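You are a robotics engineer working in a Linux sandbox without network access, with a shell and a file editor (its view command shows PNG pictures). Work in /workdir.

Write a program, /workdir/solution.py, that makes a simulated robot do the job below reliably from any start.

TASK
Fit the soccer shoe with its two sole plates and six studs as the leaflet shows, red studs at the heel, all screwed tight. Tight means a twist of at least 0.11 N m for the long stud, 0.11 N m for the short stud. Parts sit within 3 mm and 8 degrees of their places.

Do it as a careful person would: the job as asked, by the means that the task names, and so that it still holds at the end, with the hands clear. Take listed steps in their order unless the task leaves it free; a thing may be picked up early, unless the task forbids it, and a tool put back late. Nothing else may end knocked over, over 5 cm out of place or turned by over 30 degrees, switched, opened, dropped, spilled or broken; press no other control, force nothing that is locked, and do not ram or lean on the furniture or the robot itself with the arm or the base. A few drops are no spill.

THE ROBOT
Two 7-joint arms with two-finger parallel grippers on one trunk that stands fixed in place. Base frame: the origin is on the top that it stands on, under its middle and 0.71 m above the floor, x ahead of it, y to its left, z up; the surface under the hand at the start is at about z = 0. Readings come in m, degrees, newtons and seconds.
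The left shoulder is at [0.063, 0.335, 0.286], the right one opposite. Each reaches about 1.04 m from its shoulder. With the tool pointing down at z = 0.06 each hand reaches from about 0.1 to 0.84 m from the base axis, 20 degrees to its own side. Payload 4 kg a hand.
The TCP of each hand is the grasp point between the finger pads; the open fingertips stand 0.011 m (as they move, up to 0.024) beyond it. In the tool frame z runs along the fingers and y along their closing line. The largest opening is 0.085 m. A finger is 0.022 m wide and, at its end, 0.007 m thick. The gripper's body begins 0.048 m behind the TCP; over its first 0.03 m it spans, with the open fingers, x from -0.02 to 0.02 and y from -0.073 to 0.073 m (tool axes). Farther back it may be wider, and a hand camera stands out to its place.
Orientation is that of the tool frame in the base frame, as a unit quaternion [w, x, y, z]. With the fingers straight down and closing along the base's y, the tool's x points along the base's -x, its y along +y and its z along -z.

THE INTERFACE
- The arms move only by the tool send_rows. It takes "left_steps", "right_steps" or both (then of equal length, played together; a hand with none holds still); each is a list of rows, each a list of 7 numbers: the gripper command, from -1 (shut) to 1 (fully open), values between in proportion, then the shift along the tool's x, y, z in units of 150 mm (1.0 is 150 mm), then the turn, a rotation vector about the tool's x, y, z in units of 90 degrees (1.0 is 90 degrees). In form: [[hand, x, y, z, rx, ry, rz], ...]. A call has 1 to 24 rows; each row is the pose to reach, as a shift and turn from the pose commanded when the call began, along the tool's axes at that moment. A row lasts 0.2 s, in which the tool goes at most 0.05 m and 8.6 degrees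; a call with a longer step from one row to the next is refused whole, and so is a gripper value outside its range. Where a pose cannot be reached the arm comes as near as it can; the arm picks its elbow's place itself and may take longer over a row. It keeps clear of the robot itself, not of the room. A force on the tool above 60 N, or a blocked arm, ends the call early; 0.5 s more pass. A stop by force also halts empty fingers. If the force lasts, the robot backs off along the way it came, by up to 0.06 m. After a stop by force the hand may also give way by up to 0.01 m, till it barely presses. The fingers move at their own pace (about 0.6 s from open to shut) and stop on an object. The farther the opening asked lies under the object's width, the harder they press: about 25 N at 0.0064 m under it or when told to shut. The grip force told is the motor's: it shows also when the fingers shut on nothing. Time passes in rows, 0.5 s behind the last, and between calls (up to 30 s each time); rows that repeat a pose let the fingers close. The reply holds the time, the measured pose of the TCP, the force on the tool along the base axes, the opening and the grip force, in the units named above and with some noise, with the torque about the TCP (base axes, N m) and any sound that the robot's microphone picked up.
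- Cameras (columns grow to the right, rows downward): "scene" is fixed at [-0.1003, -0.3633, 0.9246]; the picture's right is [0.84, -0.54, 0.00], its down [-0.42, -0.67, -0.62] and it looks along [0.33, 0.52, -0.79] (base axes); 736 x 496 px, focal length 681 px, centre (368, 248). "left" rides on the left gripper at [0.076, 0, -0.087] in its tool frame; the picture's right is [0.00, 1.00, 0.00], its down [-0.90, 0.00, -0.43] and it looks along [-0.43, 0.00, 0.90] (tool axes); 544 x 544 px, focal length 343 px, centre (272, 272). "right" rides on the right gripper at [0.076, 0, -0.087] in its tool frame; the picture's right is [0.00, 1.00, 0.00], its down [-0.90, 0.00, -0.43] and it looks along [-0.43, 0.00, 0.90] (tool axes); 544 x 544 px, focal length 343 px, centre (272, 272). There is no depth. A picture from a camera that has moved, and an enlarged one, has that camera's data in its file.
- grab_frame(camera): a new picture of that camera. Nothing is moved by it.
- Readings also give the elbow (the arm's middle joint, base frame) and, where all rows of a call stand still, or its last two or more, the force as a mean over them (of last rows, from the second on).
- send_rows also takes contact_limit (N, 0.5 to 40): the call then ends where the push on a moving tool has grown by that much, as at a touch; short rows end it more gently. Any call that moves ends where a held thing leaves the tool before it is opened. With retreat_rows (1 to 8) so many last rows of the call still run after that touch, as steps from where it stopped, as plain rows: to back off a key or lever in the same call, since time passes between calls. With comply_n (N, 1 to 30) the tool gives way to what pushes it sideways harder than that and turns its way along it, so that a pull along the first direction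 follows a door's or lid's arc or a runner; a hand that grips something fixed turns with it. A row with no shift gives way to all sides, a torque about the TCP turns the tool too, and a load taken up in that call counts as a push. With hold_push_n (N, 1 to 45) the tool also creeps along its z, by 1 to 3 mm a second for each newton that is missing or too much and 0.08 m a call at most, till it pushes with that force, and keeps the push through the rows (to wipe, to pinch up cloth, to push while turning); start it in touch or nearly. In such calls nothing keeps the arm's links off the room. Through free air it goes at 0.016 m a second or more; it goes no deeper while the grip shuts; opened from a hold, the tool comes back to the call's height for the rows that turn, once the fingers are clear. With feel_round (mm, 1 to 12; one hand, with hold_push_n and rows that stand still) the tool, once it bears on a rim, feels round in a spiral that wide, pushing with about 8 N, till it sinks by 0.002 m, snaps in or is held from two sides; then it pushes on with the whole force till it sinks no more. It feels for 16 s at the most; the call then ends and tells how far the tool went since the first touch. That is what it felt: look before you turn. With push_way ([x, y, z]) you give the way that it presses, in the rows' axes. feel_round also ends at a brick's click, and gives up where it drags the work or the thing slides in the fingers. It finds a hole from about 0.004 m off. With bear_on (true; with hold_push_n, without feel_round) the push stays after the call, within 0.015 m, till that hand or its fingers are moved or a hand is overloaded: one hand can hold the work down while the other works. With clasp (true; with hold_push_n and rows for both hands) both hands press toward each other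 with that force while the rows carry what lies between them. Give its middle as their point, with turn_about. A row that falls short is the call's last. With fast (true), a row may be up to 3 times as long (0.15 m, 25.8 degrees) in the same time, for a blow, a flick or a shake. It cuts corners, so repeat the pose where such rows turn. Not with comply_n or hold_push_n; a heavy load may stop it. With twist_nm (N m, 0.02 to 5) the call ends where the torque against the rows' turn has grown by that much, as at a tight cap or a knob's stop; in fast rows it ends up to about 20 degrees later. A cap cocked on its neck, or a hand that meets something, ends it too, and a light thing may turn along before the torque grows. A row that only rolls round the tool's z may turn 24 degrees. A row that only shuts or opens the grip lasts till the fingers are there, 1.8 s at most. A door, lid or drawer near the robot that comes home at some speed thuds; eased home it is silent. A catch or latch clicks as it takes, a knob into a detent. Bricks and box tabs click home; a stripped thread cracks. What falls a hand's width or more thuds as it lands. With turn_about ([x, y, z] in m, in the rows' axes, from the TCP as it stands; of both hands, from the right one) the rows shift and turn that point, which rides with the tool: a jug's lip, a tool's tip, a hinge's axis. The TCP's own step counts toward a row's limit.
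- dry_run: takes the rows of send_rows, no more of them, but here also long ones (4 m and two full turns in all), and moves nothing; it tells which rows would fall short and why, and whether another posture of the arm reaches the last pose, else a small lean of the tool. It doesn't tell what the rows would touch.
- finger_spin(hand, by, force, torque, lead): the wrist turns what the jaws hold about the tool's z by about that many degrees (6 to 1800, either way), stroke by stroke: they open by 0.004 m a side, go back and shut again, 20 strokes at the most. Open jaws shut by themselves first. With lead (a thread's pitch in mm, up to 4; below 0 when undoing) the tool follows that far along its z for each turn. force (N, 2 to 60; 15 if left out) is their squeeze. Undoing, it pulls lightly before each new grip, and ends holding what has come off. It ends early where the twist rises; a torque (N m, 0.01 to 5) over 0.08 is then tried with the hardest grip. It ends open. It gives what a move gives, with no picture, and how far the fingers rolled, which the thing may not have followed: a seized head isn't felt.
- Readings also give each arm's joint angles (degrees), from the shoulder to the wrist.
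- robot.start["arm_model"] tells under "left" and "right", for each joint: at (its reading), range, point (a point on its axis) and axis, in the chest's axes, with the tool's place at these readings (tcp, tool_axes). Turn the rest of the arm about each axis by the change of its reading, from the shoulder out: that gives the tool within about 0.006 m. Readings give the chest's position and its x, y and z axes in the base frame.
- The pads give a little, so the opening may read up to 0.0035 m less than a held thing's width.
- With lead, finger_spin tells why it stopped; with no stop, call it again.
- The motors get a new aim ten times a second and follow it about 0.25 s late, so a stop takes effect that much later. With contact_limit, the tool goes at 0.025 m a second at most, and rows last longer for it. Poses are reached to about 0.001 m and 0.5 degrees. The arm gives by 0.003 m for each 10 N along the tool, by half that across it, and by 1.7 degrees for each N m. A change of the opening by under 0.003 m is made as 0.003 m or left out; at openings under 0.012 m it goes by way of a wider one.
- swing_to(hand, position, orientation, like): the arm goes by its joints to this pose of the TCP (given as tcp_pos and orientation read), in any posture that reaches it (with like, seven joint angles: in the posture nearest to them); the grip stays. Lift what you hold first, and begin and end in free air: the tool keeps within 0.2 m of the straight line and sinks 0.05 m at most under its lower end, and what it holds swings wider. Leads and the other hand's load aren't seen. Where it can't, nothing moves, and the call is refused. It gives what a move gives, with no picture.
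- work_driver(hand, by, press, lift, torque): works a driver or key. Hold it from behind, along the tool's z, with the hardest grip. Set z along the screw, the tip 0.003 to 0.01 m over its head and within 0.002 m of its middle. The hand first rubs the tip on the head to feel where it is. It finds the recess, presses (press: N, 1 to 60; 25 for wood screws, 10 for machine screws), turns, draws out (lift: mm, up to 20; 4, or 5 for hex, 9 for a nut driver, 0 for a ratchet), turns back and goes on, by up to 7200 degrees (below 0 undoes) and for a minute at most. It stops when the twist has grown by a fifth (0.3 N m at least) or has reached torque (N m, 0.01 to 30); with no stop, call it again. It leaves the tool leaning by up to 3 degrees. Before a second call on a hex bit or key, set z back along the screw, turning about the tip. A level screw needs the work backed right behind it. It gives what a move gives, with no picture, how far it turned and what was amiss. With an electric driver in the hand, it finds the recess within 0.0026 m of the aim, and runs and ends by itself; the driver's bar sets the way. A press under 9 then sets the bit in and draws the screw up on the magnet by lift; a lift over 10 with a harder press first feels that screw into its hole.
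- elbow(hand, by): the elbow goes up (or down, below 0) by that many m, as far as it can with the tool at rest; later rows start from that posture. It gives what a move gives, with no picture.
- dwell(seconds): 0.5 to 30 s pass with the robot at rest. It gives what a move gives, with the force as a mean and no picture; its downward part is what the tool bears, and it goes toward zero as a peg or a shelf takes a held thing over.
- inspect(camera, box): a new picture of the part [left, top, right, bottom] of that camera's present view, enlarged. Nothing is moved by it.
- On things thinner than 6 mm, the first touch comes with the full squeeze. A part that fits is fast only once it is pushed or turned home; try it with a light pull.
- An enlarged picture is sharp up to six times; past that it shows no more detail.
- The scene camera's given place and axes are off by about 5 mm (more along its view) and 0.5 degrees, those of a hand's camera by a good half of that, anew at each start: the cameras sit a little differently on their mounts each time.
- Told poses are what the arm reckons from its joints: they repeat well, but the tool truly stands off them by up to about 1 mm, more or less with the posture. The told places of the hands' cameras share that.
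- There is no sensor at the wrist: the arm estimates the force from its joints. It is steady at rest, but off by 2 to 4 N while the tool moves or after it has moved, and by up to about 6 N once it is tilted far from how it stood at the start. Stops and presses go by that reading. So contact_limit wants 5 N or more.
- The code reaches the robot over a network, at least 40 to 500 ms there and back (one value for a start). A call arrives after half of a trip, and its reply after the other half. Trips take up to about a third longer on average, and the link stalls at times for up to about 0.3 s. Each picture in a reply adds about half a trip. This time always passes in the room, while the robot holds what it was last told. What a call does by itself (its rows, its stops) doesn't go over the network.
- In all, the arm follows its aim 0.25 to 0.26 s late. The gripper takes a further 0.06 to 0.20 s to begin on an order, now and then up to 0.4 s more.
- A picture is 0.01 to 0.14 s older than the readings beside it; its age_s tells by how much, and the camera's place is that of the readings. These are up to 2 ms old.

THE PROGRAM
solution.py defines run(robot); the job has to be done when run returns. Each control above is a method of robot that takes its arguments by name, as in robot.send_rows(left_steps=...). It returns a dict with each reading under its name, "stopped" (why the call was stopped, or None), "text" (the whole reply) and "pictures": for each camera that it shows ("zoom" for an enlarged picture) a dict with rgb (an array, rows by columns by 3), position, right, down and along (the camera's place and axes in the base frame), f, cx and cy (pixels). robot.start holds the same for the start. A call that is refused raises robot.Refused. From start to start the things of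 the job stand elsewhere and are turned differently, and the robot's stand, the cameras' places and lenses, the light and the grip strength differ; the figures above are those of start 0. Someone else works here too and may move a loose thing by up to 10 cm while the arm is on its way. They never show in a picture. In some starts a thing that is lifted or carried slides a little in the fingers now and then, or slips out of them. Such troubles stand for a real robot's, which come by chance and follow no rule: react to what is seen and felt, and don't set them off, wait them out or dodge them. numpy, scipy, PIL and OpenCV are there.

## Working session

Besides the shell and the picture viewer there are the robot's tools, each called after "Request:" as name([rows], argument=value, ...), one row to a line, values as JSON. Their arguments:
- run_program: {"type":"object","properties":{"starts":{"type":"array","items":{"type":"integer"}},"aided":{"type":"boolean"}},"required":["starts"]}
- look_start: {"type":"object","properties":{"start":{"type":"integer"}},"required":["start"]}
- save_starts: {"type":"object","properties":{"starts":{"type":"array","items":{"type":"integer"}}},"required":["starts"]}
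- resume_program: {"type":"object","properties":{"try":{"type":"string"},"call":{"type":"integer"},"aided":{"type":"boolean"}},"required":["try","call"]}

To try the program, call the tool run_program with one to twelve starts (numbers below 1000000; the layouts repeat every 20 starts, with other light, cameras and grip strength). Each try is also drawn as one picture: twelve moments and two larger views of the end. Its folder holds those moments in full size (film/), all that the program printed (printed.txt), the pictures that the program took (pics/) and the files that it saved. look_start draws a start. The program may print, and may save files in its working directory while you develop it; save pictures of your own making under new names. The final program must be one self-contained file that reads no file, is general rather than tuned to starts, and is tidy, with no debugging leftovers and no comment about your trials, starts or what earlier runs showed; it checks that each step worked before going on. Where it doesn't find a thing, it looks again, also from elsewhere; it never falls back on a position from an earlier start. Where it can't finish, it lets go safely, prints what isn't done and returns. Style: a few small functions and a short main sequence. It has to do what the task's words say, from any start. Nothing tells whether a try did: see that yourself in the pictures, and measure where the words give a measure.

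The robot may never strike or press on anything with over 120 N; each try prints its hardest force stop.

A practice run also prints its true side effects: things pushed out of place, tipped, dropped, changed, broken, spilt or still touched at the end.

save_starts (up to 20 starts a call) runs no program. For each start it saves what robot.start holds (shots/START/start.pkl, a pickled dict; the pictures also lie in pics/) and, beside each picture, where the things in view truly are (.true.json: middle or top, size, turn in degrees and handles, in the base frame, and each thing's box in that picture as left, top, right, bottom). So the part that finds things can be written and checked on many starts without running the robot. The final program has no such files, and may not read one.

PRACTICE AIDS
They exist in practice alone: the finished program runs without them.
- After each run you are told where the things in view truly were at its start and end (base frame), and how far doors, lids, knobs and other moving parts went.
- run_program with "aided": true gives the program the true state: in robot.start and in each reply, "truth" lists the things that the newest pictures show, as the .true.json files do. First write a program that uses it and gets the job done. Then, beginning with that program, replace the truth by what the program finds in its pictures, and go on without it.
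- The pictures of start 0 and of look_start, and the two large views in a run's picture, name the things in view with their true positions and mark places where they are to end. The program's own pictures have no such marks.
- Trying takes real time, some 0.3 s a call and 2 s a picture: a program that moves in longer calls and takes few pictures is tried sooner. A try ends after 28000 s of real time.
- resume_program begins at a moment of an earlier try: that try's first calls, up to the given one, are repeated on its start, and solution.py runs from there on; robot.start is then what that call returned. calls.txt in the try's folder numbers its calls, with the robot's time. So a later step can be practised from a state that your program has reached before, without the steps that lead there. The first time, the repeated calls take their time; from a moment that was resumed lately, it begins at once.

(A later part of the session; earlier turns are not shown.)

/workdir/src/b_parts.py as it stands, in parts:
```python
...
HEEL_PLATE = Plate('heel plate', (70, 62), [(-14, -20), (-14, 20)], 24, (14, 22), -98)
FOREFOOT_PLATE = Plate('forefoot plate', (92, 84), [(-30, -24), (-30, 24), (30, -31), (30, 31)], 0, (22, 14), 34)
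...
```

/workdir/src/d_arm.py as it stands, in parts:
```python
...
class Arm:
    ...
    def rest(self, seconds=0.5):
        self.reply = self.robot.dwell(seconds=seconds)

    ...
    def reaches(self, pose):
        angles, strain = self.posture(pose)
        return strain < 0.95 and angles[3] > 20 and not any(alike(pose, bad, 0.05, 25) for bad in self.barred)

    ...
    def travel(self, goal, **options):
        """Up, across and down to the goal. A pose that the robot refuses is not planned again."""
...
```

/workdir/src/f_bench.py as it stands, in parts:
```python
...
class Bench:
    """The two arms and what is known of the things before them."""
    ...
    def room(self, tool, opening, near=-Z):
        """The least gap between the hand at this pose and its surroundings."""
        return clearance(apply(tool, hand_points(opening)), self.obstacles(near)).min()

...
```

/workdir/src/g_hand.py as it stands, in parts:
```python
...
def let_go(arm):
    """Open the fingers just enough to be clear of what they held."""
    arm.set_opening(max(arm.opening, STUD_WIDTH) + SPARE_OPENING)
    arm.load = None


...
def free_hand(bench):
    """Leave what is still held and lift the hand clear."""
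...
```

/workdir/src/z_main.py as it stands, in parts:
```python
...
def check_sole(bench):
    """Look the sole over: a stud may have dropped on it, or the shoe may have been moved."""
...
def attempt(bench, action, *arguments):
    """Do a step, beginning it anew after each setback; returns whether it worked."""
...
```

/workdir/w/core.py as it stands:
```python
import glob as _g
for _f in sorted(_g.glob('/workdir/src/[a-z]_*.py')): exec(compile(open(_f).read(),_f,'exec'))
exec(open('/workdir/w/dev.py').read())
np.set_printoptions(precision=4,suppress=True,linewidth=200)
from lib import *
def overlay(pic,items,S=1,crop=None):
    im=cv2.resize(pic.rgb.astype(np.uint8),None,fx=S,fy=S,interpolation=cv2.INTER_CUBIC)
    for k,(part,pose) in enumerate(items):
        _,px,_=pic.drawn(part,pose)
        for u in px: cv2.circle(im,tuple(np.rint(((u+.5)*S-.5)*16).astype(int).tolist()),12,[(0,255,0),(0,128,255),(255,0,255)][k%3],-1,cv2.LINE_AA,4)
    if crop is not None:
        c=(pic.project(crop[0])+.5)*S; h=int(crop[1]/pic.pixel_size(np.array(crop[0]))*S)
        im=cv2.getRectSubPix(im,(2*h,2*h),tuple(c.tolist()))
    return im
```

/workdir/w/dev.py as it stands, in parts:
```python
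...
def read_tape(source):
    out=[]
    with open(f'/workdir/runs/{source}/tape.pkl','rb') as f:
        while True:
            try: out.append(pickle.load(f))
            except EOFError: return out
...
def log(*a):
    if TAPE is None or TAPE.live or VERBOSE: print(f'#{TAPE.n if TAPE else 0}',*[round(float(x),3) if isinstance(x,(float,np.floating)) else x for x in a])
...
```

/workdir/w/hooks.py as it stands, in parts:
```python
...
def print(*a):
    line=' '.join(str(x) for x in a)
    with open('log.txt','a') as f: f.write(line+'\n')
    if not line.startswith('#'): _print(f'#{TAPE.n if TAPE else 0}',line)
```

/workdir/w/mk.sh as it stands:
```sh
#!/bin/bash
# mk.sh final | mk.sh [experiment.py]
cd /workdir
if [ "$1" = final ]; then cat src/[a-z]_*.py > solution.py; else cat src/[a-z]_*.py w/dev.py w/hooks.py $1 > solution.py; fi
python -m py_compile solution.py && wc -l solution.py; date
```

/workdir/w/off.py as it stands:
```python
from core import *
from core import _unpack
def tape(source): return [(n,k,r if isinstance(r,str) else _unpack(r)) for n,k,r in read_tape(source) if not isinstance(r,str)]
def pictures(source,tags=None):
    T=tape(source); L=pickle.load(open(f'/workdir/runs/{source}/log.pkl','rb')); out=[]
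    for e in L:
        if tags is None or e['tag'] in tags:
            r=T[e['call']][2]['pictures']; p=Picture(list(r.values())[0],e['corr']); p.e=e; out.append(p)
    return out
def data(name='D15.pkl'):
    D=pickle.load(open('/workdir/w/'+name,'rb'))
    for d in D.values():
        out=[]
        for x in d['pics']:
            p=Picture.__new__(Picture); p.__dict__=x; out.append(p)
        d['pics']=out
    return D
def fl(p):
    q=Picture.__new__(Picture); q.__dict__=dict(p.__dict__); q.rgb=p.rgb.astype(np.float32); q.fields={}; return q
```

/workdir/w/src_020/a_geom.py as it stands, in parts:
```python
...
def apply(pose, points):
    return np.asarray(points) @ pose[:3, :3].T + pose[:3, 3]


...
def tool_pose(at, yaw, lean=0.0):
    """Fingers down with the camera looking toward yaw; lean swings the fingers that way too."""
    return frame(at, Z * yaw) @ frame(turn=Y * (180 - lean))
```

```bash
cd /workdir && cut -c1-220 runs/023_start8/log.txt
```

```text
#77 find_plate heel plate ag=1.00 [380.  243.7   6. ] tilt 0 
#77 LOCATED heel plate [381.  241.7   6. ] tilt 0 ('heel plate', [0.381, 0.241, 0.013], 0)
#81 plan grip on the heel plate 10.5 left True [379.7 265.7  71.2] yaw 3 lean 0
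#82 pick heel plate ag=0.91 [380.7 241.5   6. ] tilt 0 d=[-0.3 -0.2  0. ] turn=[ 0.1  0.  -0. ]
#84 [174.8] shut_on l p=[379.2 265.4  36.1] F=[-1.7, -0.5, 2.5] w=24.1 q7=122.1  
#85 [175.7] shut_on l p=[380.2 265.7  36.4] F=[-1.7, -0.2, 2.2] w=24.1 q7=122.2  
#86 [177.0] shut_on l p=[380.4 265.6  36.4] F=[-2.0, -0.2, 2.7] w=13.9 q7=122.5  
#91 check_load heel plate ag=0.83 [341.7  98.  201.2] tilt 1 d=[ 0.1 -0.1  0. ] turn=[-0.   0.   0.1]  ev 46/49 held [  1.1 -23.9  30.5]
#93 check_load heel plate ag=0.83 [341.4  98.4 177.4] tilt 1 d=[ 0. -0.  0.] turn=[-0.   0.  -0.1]  ev 46/49 held [  1.1 -23.9  30.5]
#95 check_load heel plate ag=0.85 [341.4  97.6 171.7] tilt 0 d=[0.  0.1 0. ] turn=[-0.   0.   0.2]  ev 49/50 held [  1.2 -23.9  30.5]
#97 [198.8] lower_plate l p=[340.4  74.1 186.2] F=[0.8, 0.4, 2.4] w=13.9 q7=-42.8 stopped in row 12 (left hand): the force on the tool changed by as much as was asked; the commanded pose now l 
#100 lay_plate heel plate ag=0.89 [342.   98.2 157.6] tilt 1 d=[0.6 0.3 1.8] turn=[ 0.4 -0.5 -0.3]
#100 ==== [201.0] fit_plate ['heel plate'] True
```

```bash
cd /workdir && cat > w/e7.py <<'E'

_lay=lay_plate
def _run(robot):
    global lay_plate
    bench=Bench(robot); attempt(bench,locate_shoe); attempt(bench,locate_board)
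    rng=np.random.default_rng(int(abs(robot.start['pictures']['scene']['rgb'].sum()))+SEED)
    for plate in (HEEL_PLATE,FOREFOOT_PLATE):
        for k in range(DROPS+1):
            def drop(arm,seat):
                for _ in range(50):
                    if rng.random()<0.4: at=apply(bench.shoe,[np.sign(plate.seat[0,3])*rng.uniform(0.09,0.17),rng.uniform(-0.05,0.04),0]); lean=0; z=0.25
                    else: at=apply(bench.shoe,[np.sign(plate.seat[0,3])*rng.uniform(0.17,0.24),rng.uniform(-0.08,0.02),0]); lean=rng.uniform(-75,-45); z=0.25
                    goal=tool_pose([*at[:2],z],rng.uniform(0,360),lean)
                    if arm.reaches(goal) and bench.room(goal,0.03)>0.02:
                        try: arm.travel(goal); break
                        except NoWay: pass
                let_go(arm); arm.rest(2); log('DROP',at.round(2),lean)
            lay_plate=drop if k<DROPS else _lay
            if k: 
                with contextlib.suppress(Setback): free_hand(bench); check_sole(bench)
            ok=attempt(bench,fit_plate,plate)
            if k<DROPS and ok: bench.fitted.remove(plate)
            if not ok: print('FAILED',plate.name,k); return
    print('ALL OK')
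SEED=0; DROPS=3
E
python - <<'E'
s=open('/workdir/w/hooks.py').read()
s=s.replace("if not line.startswith('#'): _print","if not line.startswith('#') and not (QUIET and 'drawn into' in line): _print")+"QUIET=False\n"
open('/workdir/w/hooks.py','w').write(s)
E
w/mk.sh w/e7.py
```

```text
1684 solution.py
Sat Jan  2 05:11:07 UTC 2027
```

Request:
run_program(starts=[0,15,8,4], aided=true)

```text
start 0: the program ran to its end; ended at 255 s after 122 calls; force stops 0; side effects: none; picture: runs/024_start0/film.png
truly, at the start (base frame, m): heel plate middle [0.353, 0.33, 0.013], turned -14.0 degrees; clamped soccer shoe middle [0.342, 0.1, 0.086], turned -90.0 degrees; forefoot plate middle [0.305, -0.126, 0.013], turned -81.0 degrees; long stud middle [0.194, 0.204, 0.016], turned -115.0 degrees; long stud middle [0.125, -0.017, 0.01], turned 16.0 degrees; short stud middle [0.241, 0.239, 0.013], turned 10.0 degrees; short stud middle [0.179, 0.133, 0.013], turned -53.0 degrees; short stud middle [0.161, 0.063, 0.007], turned 4.0 degrees; short stud middle [0.221, -0.083, 0.013], turned -177.0 degrees; front short carton flap middle [0.525, -0.171, 0.145], turned to -0.0 degrees (shut 0.0, open 160.0); stud leaflet middle [0.561, 0.347, 0.264], turned -89.0 degrees; left long carton flap middle [0.678, -0.097, 0.15], turned to 0.0 degrees (shut 0.0, open 160.0); cream work board middle [0.302, 0.1, 0.003], turned -90.0 degrees; packing tape middle [0.681, -0.163, 0.147], its own corners [[0.457, -0.138, 0.106], [0.461, -0.21, 0.106], [0.905, -0.189, 0.106], [0.901, -0.117, 0.106]], 90% lying open; Tempo Run packing slip middle [0.693, -0.163, 0.126], its own corners [[0.556, -0.274, 0.126], [0.835, -0.267, 0.127], [0.83, -0.051, 0.127], [0.551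, -0.059, 0.126]], 100% lying open; right long carton flap middle [0.684, -0.23, 0.15], turned to 0.0 degrees (shut 0.0, open 160.0)
truly, at the end (base frame, m): heel plate middle [0.132, 0.288, 0.007], turned 52.0 degrees; clamped soccer shoe middle [0.342, 0.1, 0.086], turned -90.0 degrees; forefoot plate middle [0.305, -0.126, 0.013], turned -81.0 degrees; long stud middle [0.194, 0.204, 0.016], turned -115.0 degrees; long stud middle [0.125, -0.017, 0.01], turned 16.0 degrees; short stud middle [0.241, 0.239, 0.013], turned 10.0 degrees; short stud middle [0.179, 0.133, 0.013], turned -53.0 degrees; short stud middle [0.161, 0.063, 0.007], turned 4.0 degrees; short stud middle [0.221, -0.083, 0.013], turned -177.0 degrees; stud leaflet middle [0.561, 0.347, 0.264], turned -89.0 degrees; shoe box lid middle [0.627, 0.337, 0.125], turned to -0.0 degrees (shut 0.0, open 165.0); shoe box middle [0.627, 0.352, 0.064], turned -87.0 degrees; cream work board middle [0.302, 0.1, 0.003], turned -90.0 degrees
truly, parts that move: front short carton flap turns from 0 (shut) to 160 (open) degrees: -0 at the start, -0 to -0 on the way, -0 at the end; left long carton flap turns from 0 (shut) to 160 (open) degrees: 0 at the start, 0 to 0 on the way, 0 at the end; right long carton flap turns from 0 (shut) to 160 (open) degrees: 0 at the start, 0 to 0 on the way, 0 at the end; shoe box lid turns from 0 (shut) to 165 (open) degrees: -0 at the start, -0 to -0 on the way, -0 at the end
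#67 Setback: there is no view of [0.14 0.29 0.02] within reach
#72 Setback: there is no view of [0.14 0.29 0.02] within reach
#77 Setback: there is no view of [0.14 0.29 0.02] within reach
#82 Setback: there is no view of [0.14 0.29 0.02] within reach
#87 Setback: there is no view of [0.14 0.29 0.02] within reach
#92 Setback: there is no view of [0.14 0.29 0.02] within reach
#97 Setback: there is no view of [0.14 0.29 0.02] within reach
#102 Setback: there is no view of [0.14 0.29 0.02] within reach
#107 Setback: there is no view of [0.14 0.29 0.02] within reach
#112 Setback: there is no view of [0.14 0.29 0.02] within reach
#117 Setback: there is no view of [0.14 0.29 0.02] within reach
#122 Setback: there is no view of [0.14 0.29 0.02] within reach
#122 FAILED heel plate 1

start 15: the program ran to its end; ended at 314 s after 158 calls; force stops 0; side effects: none; picture: runs/024_start15/film.png
truly, at the start (base frame, m): heel plate middle [0.296, 0.237, 0.013], turned -45.0 degrees; clamped soccer shoe middle [0.292, 0.0, 0.086], turned -90.0 degrees; forefoot plate middle [0.263, -0.237, 0.013], turned -179.0 degrees; long stud middle [0.118, 0.068, 0.012], turned 18.0 degrees; long stud middle [0.192, -0.124, 0.016], turned 6.0 degrees; short stud middle [0.193, 0.187, 0.013], turned 96.0 degrees; short stud middle [0.186, 0.016, 0.013], turned 37.0 degrees; short stud middle [0.144, -0.055, 0.013], turned -55.0 degrees; short stud middle [0.111, -0.169, 0.007], turned -102.0 degrees; front short carton flap middle [0.475, -0.271, 0.145], turned to -0.0 degrees (shut 0.0, open 160.0); packing tape middle [0.631, -0.263, 0.147], its own corners [[0.407, -0.238, 0.106], [0.411, -0.31, 0.106], [0.855, -0.289, 0.106], [0.851, -0.217, 0.106]], 90%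 lying open; right long carton flap middle [0.634, -0.33, 0.15], turned to 0.0 degrees (shut 0.0, open 160.0); left long carton flap middle [0.628, -0.197, 0.15], turned to 0.0 degrees (shut 0.0, open 160.0); stud leaflet middle [0.544, 0.257, 0.264], turned -92.0 degrees; Tempo Run packing slip middle [0.643, -0.263, 0.126], its own corners [[0.506, -0.374, 0.126], [0.785, -0.367, 0.127], [0.78, -0.151, 0.127], [0.501, -0.158, 0.126]], 100% lying open; shipping carton middle [0.631, -0.263, 0.074], turned -87.0 degrees
truly, at the end (base frame, m): heel plate middle [0.289, 0.243, 0.009], turned 0.0 degrees; clamped soccer shoe middle [0.292, 0.0, 0.086], turned -90.0 degrees; forefoot plate middle [0.263, -0.237, 0.013], turned -179.0 degrees; long stud middle [0.118, 0.068, 0.012], turned 18.0 degrees; long stud middle [0.192, -0.124, 0.016], turned 6.0 degrees; short stud middle [0.148, 0.218, 0.013], turned 100.0 degrees; short stud middle [0.186, 0.016, 0.013], turned 38.0 degrees; short stud middle [0.144, -0.055, 0.013], turned -55.0 degrees; short stud middle [0.111, -0.169, 0.007], turned -102.0 degrees; stud leaflet middle [0.544, 0.257, 0.264], turned -92.0 degrees; cream work board middle [0.252, 0.0, 0.003], turned -90.0 degrees; shoe box lid middle [0.609, 0.244, 0.125], turned to -0.0 degrees (shut 0.0, open 165.0); shoe box middle [0.609, 0.259, 0.064], turned -89.0 degrees; red t-shirt middle [0.173, 0.679, 0.04], its own corners (two of the hem, then the upper outer ends) [[0.255, 0.634, 0.006], [0.087, 0.61, 0.016], [0.11, 0.666, 0.005], [0.21, 0.679, 0.005]], the middle of its top edge [0.087, 0.739, 0.01], 19% lying open
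truly, parts that move: front short carton flap turns from 0 (shut) to 160 (open) degrees: -0 at the start, -0 to -0 on the way, -0 at the end; right long carton flap turns from 0 (shut) to 160 (open) degrees: 0 at the start, 0 to 0 on the way, 0 at the end; left long carton flap turns from 0 (shut) to 160 (open) degrees: 0 at the start, 0 to 0 on the way, 0 at the end; shoe box lid turns from 0 (shut) to 165 (open) degrees: -0 at the start, -0 to -0 on the way, -0 at the end
#58 Setback: the heel plate slipped out of the fingers
#78 Setback: the heel plate had to be drawn into the open first
#136 Setback: the right hand did not get to [0.29 0.26 0.07]
#138 Setback: the right hand did not get to [0.29 0.26 0.25]
#140 Setback: the right hand did not get to [0.29 0.26 0.25]
#142 Setback: the right hand did not get to [0.29 0.26 0.25]
#144 Setback: the right hand did not get to [0.29 0.26 0.25]
#146 Setback: the right hand did not get to [0.29 0.26 0.25]
#148 Setback: the right hand did not get to [0.29 0.26 0.25]
#150 Setback: the right hand did not get to [0.29 0.26 0.25]
#152 Setback: the right hand did not get to [0.29 0.26 0.25]
#154 Setback: the right hand did not get to [0.29 0.26 0.25]
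#156 Setback: the right hand did not get to [0.29 0.26 0.25]
#158 Setback: the right hand did not get to [0.29 0.26 0.25]
#158 FAILED heel plate 1

start 8: the program ran to its end; ended at 446 s after 220 calls; force stops 0; side effects: none; picture: runs/024_start8/film.png
truly, at the start (base frame, m): heel plate middle [0.382, 0.232, 0.013], turned 110.0 degrees; clamped soccer shoe middle [0.342, 0.0, 0.086], turned -90.0 degrees; forefoot plate middle [0.337, -0.212, 0.013], turned -90.0 degrees; long stud middle [0.247, 0.077, 0.016], turned 76.0 degrees; long stud middle [0.154, -0.017, 0.008], turned 85.0 degrees; short stud middle [0.21, 0.142, 0.013], turned -78.0 degrees; short stud middle [0.195, 0.02, 0.013], turned 124.0 degrees; short stud middle [0.23, -0.067, 0.013], turned 22.0 degrees; short stud middle [0.202, -0.182, 0.013], turned 140.0 degrees; front short carton flap middle [0.525, -0.271, 0.145], turned to -0.0 degrees (shut 0.0, open 160.0); stud leaflet middle [0.591, 0.247, 0.264], turned -90.0 degrees; left long carton flap middle [0.678, -0.197, 0.15], turned to 0.0 degrees (shut 0.0, open 160.0); packing tape middle [0.681, -0.263, 0.147], its own corners [[0.457, -0.238, 0.106], [0.461, -0.31, 0.106], [0.905, -0.289, 0.106], [0.901, -0.217, 0.106]], 90% lying open; right long carton flap middle [0.684, -0.33, 0.15], turned to 0.0 degrees (shut 0.0, open 160.0); Tempo Run packing slip middle [0.693, -0.263, 0.126], its own corners [[0.556, -0.374, 0.126], [0.835, -0.367, 0.127], [0.83, -0.151, 0.127], [0.551, -0.159, 0.126]], 100% lying open; shipping carton middle [0.681, -0.263, 0.074], turned -87.0 degrees
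truly, at the end (base frame, m): heel plate middle [0.342, 0.099, 0.163], turned -90.0 degrees; clamped soccer shoe middle [0.342, 0.0, 0.086], turned -90.0 degrees; forefoot plate middle [0.345, -0.177, 0.013], turned -27.0 degrees; long stud middle [0.247, 0.077, 0.016], turned 76.0 degrees; long stud middle [0.154, -0.017, 0.008], turned 85.0 degrees; short stud middle [0.21, 0.142, 0.013], turned -78.0 degrees; short stud middle [0.195, 0.02, 0.013], turned 124.0 degrees; short stud middle [0.23, -0.067, 0.013], turned 22.0 degrees; short stud middle [0.202, -0.182, 0.013], turned 140.0 degrees; front short carton flap middle [0.525, -0.271, 0.145], turned to -0.0 degrees (shut 0.0, open 160.0); cream work board middle [0.302, 0.0, 0.003], turned -90.0 degrees; packing tape middle [0.681, -0.263, 0.147], its own corners [[0.457, -0.238, 0.106], [0.461, -0.31, 0.106], [0.905, -0.289, 0.106], [0.901, -0.217, 0.106]], 90% lying open; left long carton flap middle [0.678, -0.197, 0.15], turned to 0.0 degrees (shut 0.0, open 160.0); right long carton flap middle [0.684, -0.33, 0.15], turned to 0.0 degrees (shut 0.0, open 160.0); shipping carton middle [0.681, -0.263, 0.074], turned -87.0 degrees
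truly, parts that move: front short carton flap turns from 0 (shut) to 160 (open) degrees: -0 at the start, -0 to -0 on the way, -0 at the end; left long carton flap turns from 0 (shut) to 160 (open) degrees: 0 at the start, 0 to 0 on the way, 0 at the end; right long carton flap turns from 0 (shut) to 160 (open) degrees: 0 at the start, 0 to 0 on the way, 0 at the end; shoe box lid turns from 0 (shut) to 165 (open) degrees: -0 at the start, -0 to -0 on the way, -0 at the end
#196 Setback: the forefoot plate had to be drawn into the open first
#198 Setback: the left hand did not get to [ 0.33 -0.26  0.25]
#200 Setback: the left hand did not get to [ 0.33 -0.26  0.25]
#202 Setback: the left hand did not get to [ 0.33 -0.26  0.25]
#204 Setback: the left hand did not get to [ 0.33 -0.26  0.25]
#206 Setback: the left hand did not get to [ 0.33 -0.26  0.25]
#208 Setback: the left hand did not get to [ 0.33 -0.26  0.25]
#210 Setback: the left hand did not get to [ 0.33 -0.26  0.25]
#212 Setback: the left hand did not get to [ 0.33 -0.26  0.25]
#214 Setback: the left hand did not get to [ 0.33 -0.26  0.25]
#216 Setback: the left hand did not get to [ 0.33 -0.26  0.25]
#218 Setback: the left hand did not get to [ 0.33 -0.26  0.25]
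#218 FAILED forefoot plate 1

start 4: the program ran to its end; ended at 789 s after 346 calls; force stops 1, the hardest at 60 N; side effects: none; picture: runs/024_start4/film.png
truly, at the start (base frame, m): heel plate middle [0.384, 0.328, 0.013], turned -9.0 degrees; clamped soccer shoe middle [0.342, 0.1, 0.086], turned -90.0 degrees; forefoot plate middle [0.336, -0.138, 0.013], turned 40.0 degrees; long stud middle [0.244, 0.164, 0.016], turned 25.0 degrees; long stud middle [0.141, -0.033, 0.01], turned -156.0 degrees; short stud middle [0.239, 0.276, 0.013], turned 85.0 degrees; short stud middle [0.213, 0.118, 0.013], turned -70.0 degrees; short stud middle [0.166, 0.064, 0.007], turned 150.0 degrees; short stud middle [0.232, -0.05, 0.013], turned -90.0 degrees; stud leaflet middle [0.582, 0.355, 0.264], turned -91.0 degrees; front short carton flap middle [0.525, -0.171, 0.145], turned to -0.0 degrees (shut 0.0, open 160.0); shoe box lid middle [0.648, 0.343, 0.125], turned to -0.0 degrees (shut 0.0, open 165.0); left long carton flap middle [0.678, -0.097, 0.15], turned to 0.0 degrees (shut 0.0, open 160.0); cream work board middle [0.302, 0.1, 0.003], turned -90.0 degrees; packing tape middle [0.681, -0.163, 0.147], its own corners [[0.457, -0.138, 0.106], [0.461, -0.21, 0.106], [0.905, -0.189, 0.106], [0.901, -0.117, 0.106]], 90% lying open; shoe box middle [0.647, 0.358, 0.064], turned -89.0 degrees
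truly, at the end (base frame, m): heel plate middle [0.358, 0.24, 0.015], turned 152.0 degrees; clamped soccer shoe middle [0.342, 0.098, 0.086], turned -90.0 degrees; forefoot plate middle [0.336, -0.139, 0.013], turned 40.0 degrees; long stud middle [0.244, 0.163, 0.016], turned 25.0 degrees; long stud middle [0.141, -0.033, 0.01], turned -156.0 degrees; short stud middle [0.239, 0.275, 0.013], turned 85.0 degrees; short stud middle [0.213, 0.117, 0.013], turned -70.0 degrees; short stud middle [0.166, 0.064, 0.007], turned 150.0 degrees; short stud middle [0.232, -0.051, 0.013], turned -90.0 degrees; stud leaflet middle [0.582, 0.355, 0.264], turned -91.0 degrees; cream work board middle [0.302, 0.099, 0.003], turned -90.0 degrees; shoe box lid middle [0.648, 0.343, 0.125], turned to -0.0 degrees (shut 0.0, open 165.0); shoe box middle [0.647, 0.358, 0.064], turned -89.0 degrees; front short carton flap middle [0.525, -0.171, 0.145], turned to -0.0 degrees (shut 0.0, open 160.0)
truly, parts that move: front short carton flap turns from 0 (shut) to 160 (open) degrees: -0 at the start, -0 to -0 on the way, -0 at the end; shoe box lid turns from 0 (shut) to 165 (open) degrees: -0 at the start, -0 to -0 on the way, -0 at the end; left long carton flap turns from 0 (shut) to 160 (open) degrees: 0 at the start, 0 to 0 on the way, 0 at the end; right long carton flap turns from 0 (shut) to 160 (open) degrees: 0 at the start, 0 to 0 on the way, 0 at the end
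#155 Setback: the heel plate had to be drawn into the open first
#175 Setback: the heel plate had to be drawn into the open first
#195 Setback: the heel plate had to be drawn into the open first
#215 Setback: the heel plate had to be drawn into the open first
#226 Setback: there is no hold on the heel plate within reach
#242 Setback: the heel plate had to be drawn into the open first
#260 Setback: the heel plate had to be drawn into the open first
#278 Setback: the heel plate had to be drawn into the open first
#296 Setback: the heel plate had to be drawn into the open first
#314 Setback: the heel plate had to be drawn into the open first
#325 Setback: there is no hold on the heel plate within reach
#344 Setback: there is no hold on the heel plate within reach
#344 FAILED heel plate 3
```

```bash
cd /workdir && echo == 15; awk '/#5[89]/{f=1} f' runs/024_start15/log.txt | cut -c1-250 | head -48; echo == 8; grep -E "^#(18|19|20)[0-9] " runs/024_start8/log.txt | cut -c1-280 | head -20
```

```text
== 15
== 8
#189 find_plate forefoot plate ag=0.91 [ 335.2 -167.8   16.3] tilt 1 
#189 LOCATED forefoot plate [ 335.  -167.5   20. ] tilt 180 ('forefoot plate', [0.335, -0.168, 0.013], 180)
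#193 plan hold on the forefoot plate 10.8 left False [ 326.8 -189.6   81.1] yaw 75 lean 15
#194 [411.2] drag_plate l p=[ 327.6 -189.1   39.9] F=[0.5, -2.1, 3.2] w=0.0 q7=32.8 stopped in row 13 (left hand): the force on the tool changed by as much as was asked; the commanded pose now l 
#195 [415.6] drag_plate l p=[ 327.6 -258.    31.2] F=[-0.3, 4.6, 7.7] w=0.0 q7=33.9  
#196 [416.5] drag_plate l p=[ 326.5 -258.5   56.8] F=[-0.7, 0.0, -0.9] w=0.0 q7=34.3  
```

```bash
cd /workdir && echo == 4; grep -E "LOCATED|plan |drag_plate|DROP|Setback|turn_over|force" runs/024_start4/log.txt | cut -c1-230 | head -60
```

```text
== 4
#48 LOCATED heel plate [384.1 328.3   6. ] tilt 0 ('heel plate', [0.384, 0.328, 0.013], 0)
#52 plan grip on the heel plate 2.0 left True [402.9 325.2  72.7] yaw -9 lean 12
#61 DROP [0.31 0.32 0.16] -62.468
#85 LOCATED heel plate [295.9 536.1  10.5] tilt 169 ('heel plate', [0.296, 0.537, 0.003], 170)
#89 plan grip on the heel plate 11.0 left False [294.7 542.   56.8] yaw -78 lean -11
#99 [201.4] turn_over r p=[ 323.1 -534.8  329.6] F=[0.3, 1.0, -0.8] w=24.0 q7=-7.2  
#101 [206.6] turn_over r p=[362.9 -52.8 319.2] F=[-0.9, -3.6, 0.1] w=24.0 q7=-42.0  
#106 [215.7] turn_over l p=[349.6 110.5 326.1] F=[-0.1, -0.4, 0.5] w=72.3 q7=49.3  
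#111 DROP [0.36 0.2  0.15] 0
#125 LOCATED heel plate [351.5 224.5 161.3] tilt 17 ('heel plate', [0.351, 0.226, 0.169], 17)
#129 plan grip on the heel plate 8.1 left True [361.  212.2 231.4] yaw -248 lean -16
#138 DROP [0.34 0.26 0.16] 0
#148 LOCATED heel plate [379.4 257.   19.7] tilt 165 ('heel plate', [0.378, 0.254, 0.012], 167)
#152 plan hold on the heel plate 6.6 left False [380.8 279.4  76.4] yaw -75 lean 30
#153 [328.6] drag_plate l p=[380.7 279.1  40.2] F=[0.5, 0.5, 0.1] w=0.0 q7=-20.3 stopped in row 11 (left hand): the force on the tool passed its limit at 60 N (the readings are from after the ['stops so far: 1, the hardest at 60 N
#154 [332.9] drag_plate l p=[362.6 344.3  31.9] F=[0.5, -4.0, 8.5] w=0.0 q7=-16.8  ['stops so far: 1, the hardest at 60 N']
#155 [333.6] drag_plate l p=[362.1 346.6  59.7] F=[0.6, -0.2, -0.5] w=0.0 q7=-23.3  ['stops so far: 1, the hardest at 60 N']
Setback: the heel plate had to be drawn into the open first
#168 LOCATED heel plate [377.2 253.3  19.5] tilt 166 ('heel plate', [0.376, 0.251, 0.013], 166)
#172 plan hold on the heel plate 7.4 left False [376.4 282.4  74.9] yaw -255 lean -45
#173 [373.2] drag_plate l p=[377.2 282.5  38.9] F=[-0.3, 1.7, 0.1] w=0.0 q7=174.9 stopped in row 12 (left hand): the force on the tool changed by as much as was asked; the commanded pose now l ['stops so far: 1, the hardest at 60 
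#174 [377.4] drag_plate l p=[376.3 348.5  30.2] F=[0.5, -5.7, 8.7] w=0.0 q7=169.1  ['stops so far: 1, the hardest at 60 N']
#175 [378.2] drag_plate l p=[377.  351.6  57.4] F=[1.2, -0.1, -0.7] w=0.0 q7=162.9  ['stops so far: 1, the hardest at 60 N']
Setback: the heel plate had to be drawn into the open first
#188 LOCATED heel plate [376.3 251.1  19.8] tilt 165 ('heel plate', [0.375, 0.249, 0.013], 165)
#192 plan hold on the heel plate 7.1 left False [376.3 280.   74.5] yaw -255 lean -45
#193 [416.6] drag_plate l p=[377.5 281.2  33.8] F=[0.2, -0.4, 0.5] w=0.0 q7=174.6 stopped in row 13 (left hand): the force on the tool changed by as much as was asked; the commanded pose now l ['stops so far: 1, the hardest at 60 
#194 [420.8] drag_plate l p=[376.  347.1  30.1] F=[0.9, -6.3, 7.8] w=0.0 q7=168.0  ['stops so far: 1, the hardest at 60 N']
#195 [421.8] drag_plate l p=[377.1 350.1  57.1] F=[-0.1, 0.1, -0.6] w=0.0 q7=161.7  ['stops so far: 1, the hardest at 60 N']
Setback: the heel plate had to be drawn into the open first
#208 LOCATED heel plate [370.1 246.   21.5] tilt 161 ('heel plate', [0.369, 0.243, 0.015], 160)
#212 plan hold on the heel plate 1.8 left False [377.1 273.5  74.7] yaw 90 lean -45
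#213 [461.4] drag_plate l p=[377.8 274.6  35. ] F=[1.3, -0.5, 1.5] w=0.0 q7=163.4 stopped in row 13 (left hand): the force on the tool changed by as much as was asked; the commanded pose now l ['stops so far: 1, the hardest at 60 
#214 [465.6] drag_plate l p=[376.7 340.4  30.2] F=[1.2, -4.6, 8.7] w=0.0 q7=162.1  ['stops so far: 1, the hardest at 60 N']
#215 [466.4] drag_plate l p=[377.5 342.6  57.2] F=[0.5, 0.9, -0.2] w=0.0 q7=159.1  ['stops so far: 1, the hardest at 60 N']
Setback: the heel plate had to be drawn into the open first
#226 LOCATED heel plate [364.7 242.6  22.3] tilt 173 ('heel plate', [0.365, 0.241, 0.015], 175)
Setback: there is no hold on the heel plate within reach
#235 LOCATED heel plate [364.9 242.4  22.3] tilt 173 ('heel plate', [0.365, 0.241, 0.015], 175)
#239 plan hold on the heel plate -2.8 left False [374.2 270.   79.6] yaw 90 lean -45
#240 [530.1] drag_plate l p=[374.7 269.2  39.3] F=[0.4, 0.2, 0.9] w=0.0 q7=163.0 stopped in row 13 (left hand): the force on the tool changed by as much as was asked; the commanded pose now l ['stops so far: 1, the hardest at 60 N
#241 [534.3] drag_plate l p=[391.4 335.2  30.3] F=[-0.7, -4.9, 8.0] w=0.0 q7=160.2  ['stops so far: 1, the hardest at 60 N']
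#242 [535.1] drag_plate l p=[391.9 337.4  57.5] F=[0.9, 0.4, -0.8] w=0.0 q7=157.4  ['stops so far: 1, the hardest at 60 N']
Setback: the heel plate had to be drawn into the open first
#253 LOCATED heel plate [364.5 243.4  22.2] tilt 173 ('heel plate', [0.364, 0.242, 0.015], 175)
#257 plan hold on the heel plate -2.3 left False [372.9 271.3  79.4] yaw 90 lean -45
#258 [579.0] drag_plate l p=[373.9 272.6  37.9] F=[1.1, 0.9, 1.0] w=0.0 q7=162.0 stopped in row 13 (left hand): the force on the tool changed by as much as was asked; the commanded pose now l ['stops so far: 1, the hardest at 60 N
#259 [583.2] drag_plate l p=[391.  335.6  30.2] F=[-1.6, -4.3, 7.2] w=0.0 q7=159.2  ['stops so far: 1, the hardest at 60 N']
#260 [584.0] drag_plate l p=[390.7 339.1  57.7] F=[0.7, 0.5, -1.4] w=0.0 q7=156.4  ['stops so far: 1, the hardest at 60 N']
Setback: the heel plate had to be drawn into the open first
#271 LOCATED heel plate [362.6 243.7  22.1] tilt 172 ('heel plate', [0.363, 0.242, 0.015], 175)
#275 plan hold on the heel plate -3.0 left False [370.7 271.8  79.1] yaw 90 lean -45
#276 [627.5] drag_plate l p=[370.8 272.7  38.1] F=[0.1, -0.9, 0.1] w=0.0 q7=161.6 stopped in row 13 (left hand): the force on the tool changed by as much as was asked; the commanded pose now l ['stops so far: 1, the hardest at 60 
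#277 [631.7] drag_plate l p=[387.6 335.2  30.3] F=[-1.0, -7.1, 8.6] w=0.0 q7=158.9  ['stops so far: 1, the hardest at 60 N']
#278 [632.5] drag_plate l p=[388.  339.1  57. ] F=[1.4, 0.2, -1.5] w=0.0 q7=156.1  ['stops so far: 1, the hardest at 60 N']
Setback: the heel plate had to be drawn into the open first
#289 LOCATED heel plate [362.  243.5  22.2] tilt 172 ('heel plate', [0.362, 0.242, 0.015], 175)
#293 plan hold on the heel plate -3.5 left False [370.  271.5  79.4] yaw 90 lean -45
#294 [675.8] drag_plate l p=[371.1 271.5  38.5] F=[0.0, -0.4, -0.3] w=0.0 q7=161.8 stopped in row 13 (left hand): the force on the tool changed by as much as was asked; the commanded pose now l ['stops so far: 1, the hardest at 60
#295 [680.0] drag_plate l p=[386.9 336.1  30.1] F=[-2.5, -4.7, 8.0] w=0.0 q7=159.3  ['stops so far: 1, the hardest at 60 N']
```

```bash
cd /workdir && grep -E "LOCATED|plan |drag_plate|DROP|turn_over|force|REFUSED" runs/024_start15/log.txt | cut -c1-200 | head -30; cd w; cat > /tmp/q.py <<'E'
import sys; sys.path.insert(0,'/workdir/w')
from off import *
for src,calls in (('024_start15',(134,135,136,137,138)),('024_start8',(196,197,198))):
    T=[e for e in read_tape(src) if not isinstance(e[2],str)]
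    for c in calls:
        n,k,r=T[c]; s='right' if '15' in src else 'left'
        print(src,c,n,r.get(s+'_tcp_pos'),r.get(s+'_joint angles'),r.get(s+'_elbow'),r.get('stopped'),[l[:300] for l in r['text'].split('\n') if l and not l.startswith(('left_','right_','chest','clock','stopped'))])
E
python /tmp/q.py
```

```text
#47 LOCATED heel plate [294.9 237.8   6. ] tilt 0 ('heel plate', [0.296, 0.237, 0.013], 0)
#51 plan grip on the heel plate 11.6 right True [310.1 219.   72.2] yaw -135 lean -6
#71 LOCATED heel plate [199.2 133.2  19.9] tilt 165 ('heel plate', [0.2, 0.134, 0.013], 166)
#75 plan hold on the heel plate 16.2 right False [203.  131.   80.9] yaw -30 lean 15
#76 [148.7] drag_plate r p=[202.9 131.4  45.7] F=[-1.1, 0.0, -0.3] w=0.0 q7=54.5 stopped in row 11 (right hand): the force on the tool changed by as much as was asked; the commanded pose now  
#77 [151.6] drag_plate r p=[165.4 122.8  42. ] F=[2.7, 1.0, 5.1] w=0.0 q7=49.4  
#78 [152.4] drag_plate r p=[164.6 120.7  67.6] F=[-1.7, -0.1, -0.2] w=0.0 q7=50.6  
#92 LOCATED heel plate [164.2 124.5  16.5] tilt 169 ('heel plate', [0.164, 0.124, 0.009], 170)
#96 plan grip on the heel plate 14.6 right False [161.5 129.8  62.9] yaw -62 lean -11
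#105 [197.1] turn_over l p=[323.7 533.9 329.7] F=[2.1, -2.1, 1.3] w=24.0 q7=-99.6  
#107 [212.7] turn_over l p=[314.9  53.8 330.5] F=[2.4, 0.1, -0.2] w=24.0 q7=172.4  
#112 [222.1] turn_over r p=[ 298.6 -110.8  329.1] F=[4.1, 1.8, -0.3] w=72.9 q7=82.5  
#116 DROP [0.31 0.15 0.16] 0
#128 LOCATED heel plate [288.6 178.   16.8] tilt 169 ('heel plate', [0.289, 0.179, 0.009], 170)
#133 plan hold on the heel plate 9.5 right False [288.7 194.2  77.8] yaw -90 lean 15
#134 [284.8] drag_plate r p=[289.5 194.3  40.7] F=[-0.6, -0.4, 0.7] w=0.0 q7=18.4 stopped in row 12 (right hand): the force on the tool changed by as much as was asked; the commanded pose now  
#135 [289.0] drag_plate r p=[290.1 264.7  39.7] F=[0.0, -1.7, 6.1] w=0.0 q7=18.3  
#136 [289.9] drag_plate r p=[288.7 263.5  63.4] F=[-1.4, 0.2, -1.1] w=0.0 q7=18.6  
024_start15 134 send_rows [0.2895, 0.1943, 0.0407] [68.6, 61.3, -1.0, 56.9, 6.3, 75.9, 18.4] [0.2, 0.012, 0.4879] stopped in row 12 (right hand): the force on the tool changed by as much as was asked; the commanded pose now lies on the row's line, as far along as the tool got ["right joints allow a turn about the tool's z of: [220.0, -180.0]"]
024_start15 135 send_rows [0.2901, 0.2647, 0.0397] [71.0, 73.7, -0.8, 28.3, 5.7, 91.9, 18.3] [0.1962, 0.0501, 0.404] None ["right joints allow a turn about the tool's z of: [200.0, -160.0]"]
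024_start15 136 send_rows [0.2887, 0.2635, 0.0634] [71.0, 72.2, -0.9, 27.4, 5.7, 94.5, 18.6] [0.1949, 0.0469, 0.4151] None ["right joints allow a turn about the tool's z of: [200.0, -160.0]"]
024_start15 137 send_rows [0.2893, 0.2642, 0.0649] [71.0, 72.1, -0.9, 27.2, 5.8, 94.6, 18.6] [0.1949, 0.0469, 0.4151] None ["right joints allow a turn about the tool's z of: [200.0, -160.0]"]
024_start15 138 send_rows [0.2889, 0.2644, 0.1866] [71.1, 73.4, -3.8, 1.9, 9.2, 117.9, 20.9] [0.196, 0.0501, 0.407] None ['right hand out of reach, approached as far as the arm can: row 4 (row 4: joint 4, 6 at its end (1 is at the shoulder); short by 0.027 m and 1.0 degrees)', "right joints allow a turn about the tool's z of: [190.0, -150.0]"]
024_start8 196 send_rows [0.3265, -0.2585, 0.0568] [69.2, 72.5, -1.8, 27.9, 10.1, 92.1, 34.3] [0.2071, -0.043, 0.412] None ["left joints allow a turn about the tool's z of: [150.0, -220.0]"]
024_start8 197 send_rows [0.3267, -0.259, 0.0588] [69.2, 72.4, -1.8, 27.7, 10.1, 92.2, 34.3] [0.2072, -0.0431, 0.413] None ["left joints allow a turn about the tool's z of: [150.0, -220.0]"]
024_start8 198 send_rows [0.3262, -0.2575, 0.1914] [69.9, 74.6, -74.1, 1.1, 83.1, 116.8, 37.3] [0.2082, -0.0461, 0.403] None ['left hand out of reach, approached as far as the arm can: row 4 (row 4: joint 4, 6 at its end (1 is at the shoulder); short by 0.02 m and 1.0 degrees)', "left joints allow a turn about the tool's z of: [140.0, -210.0]"]
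```

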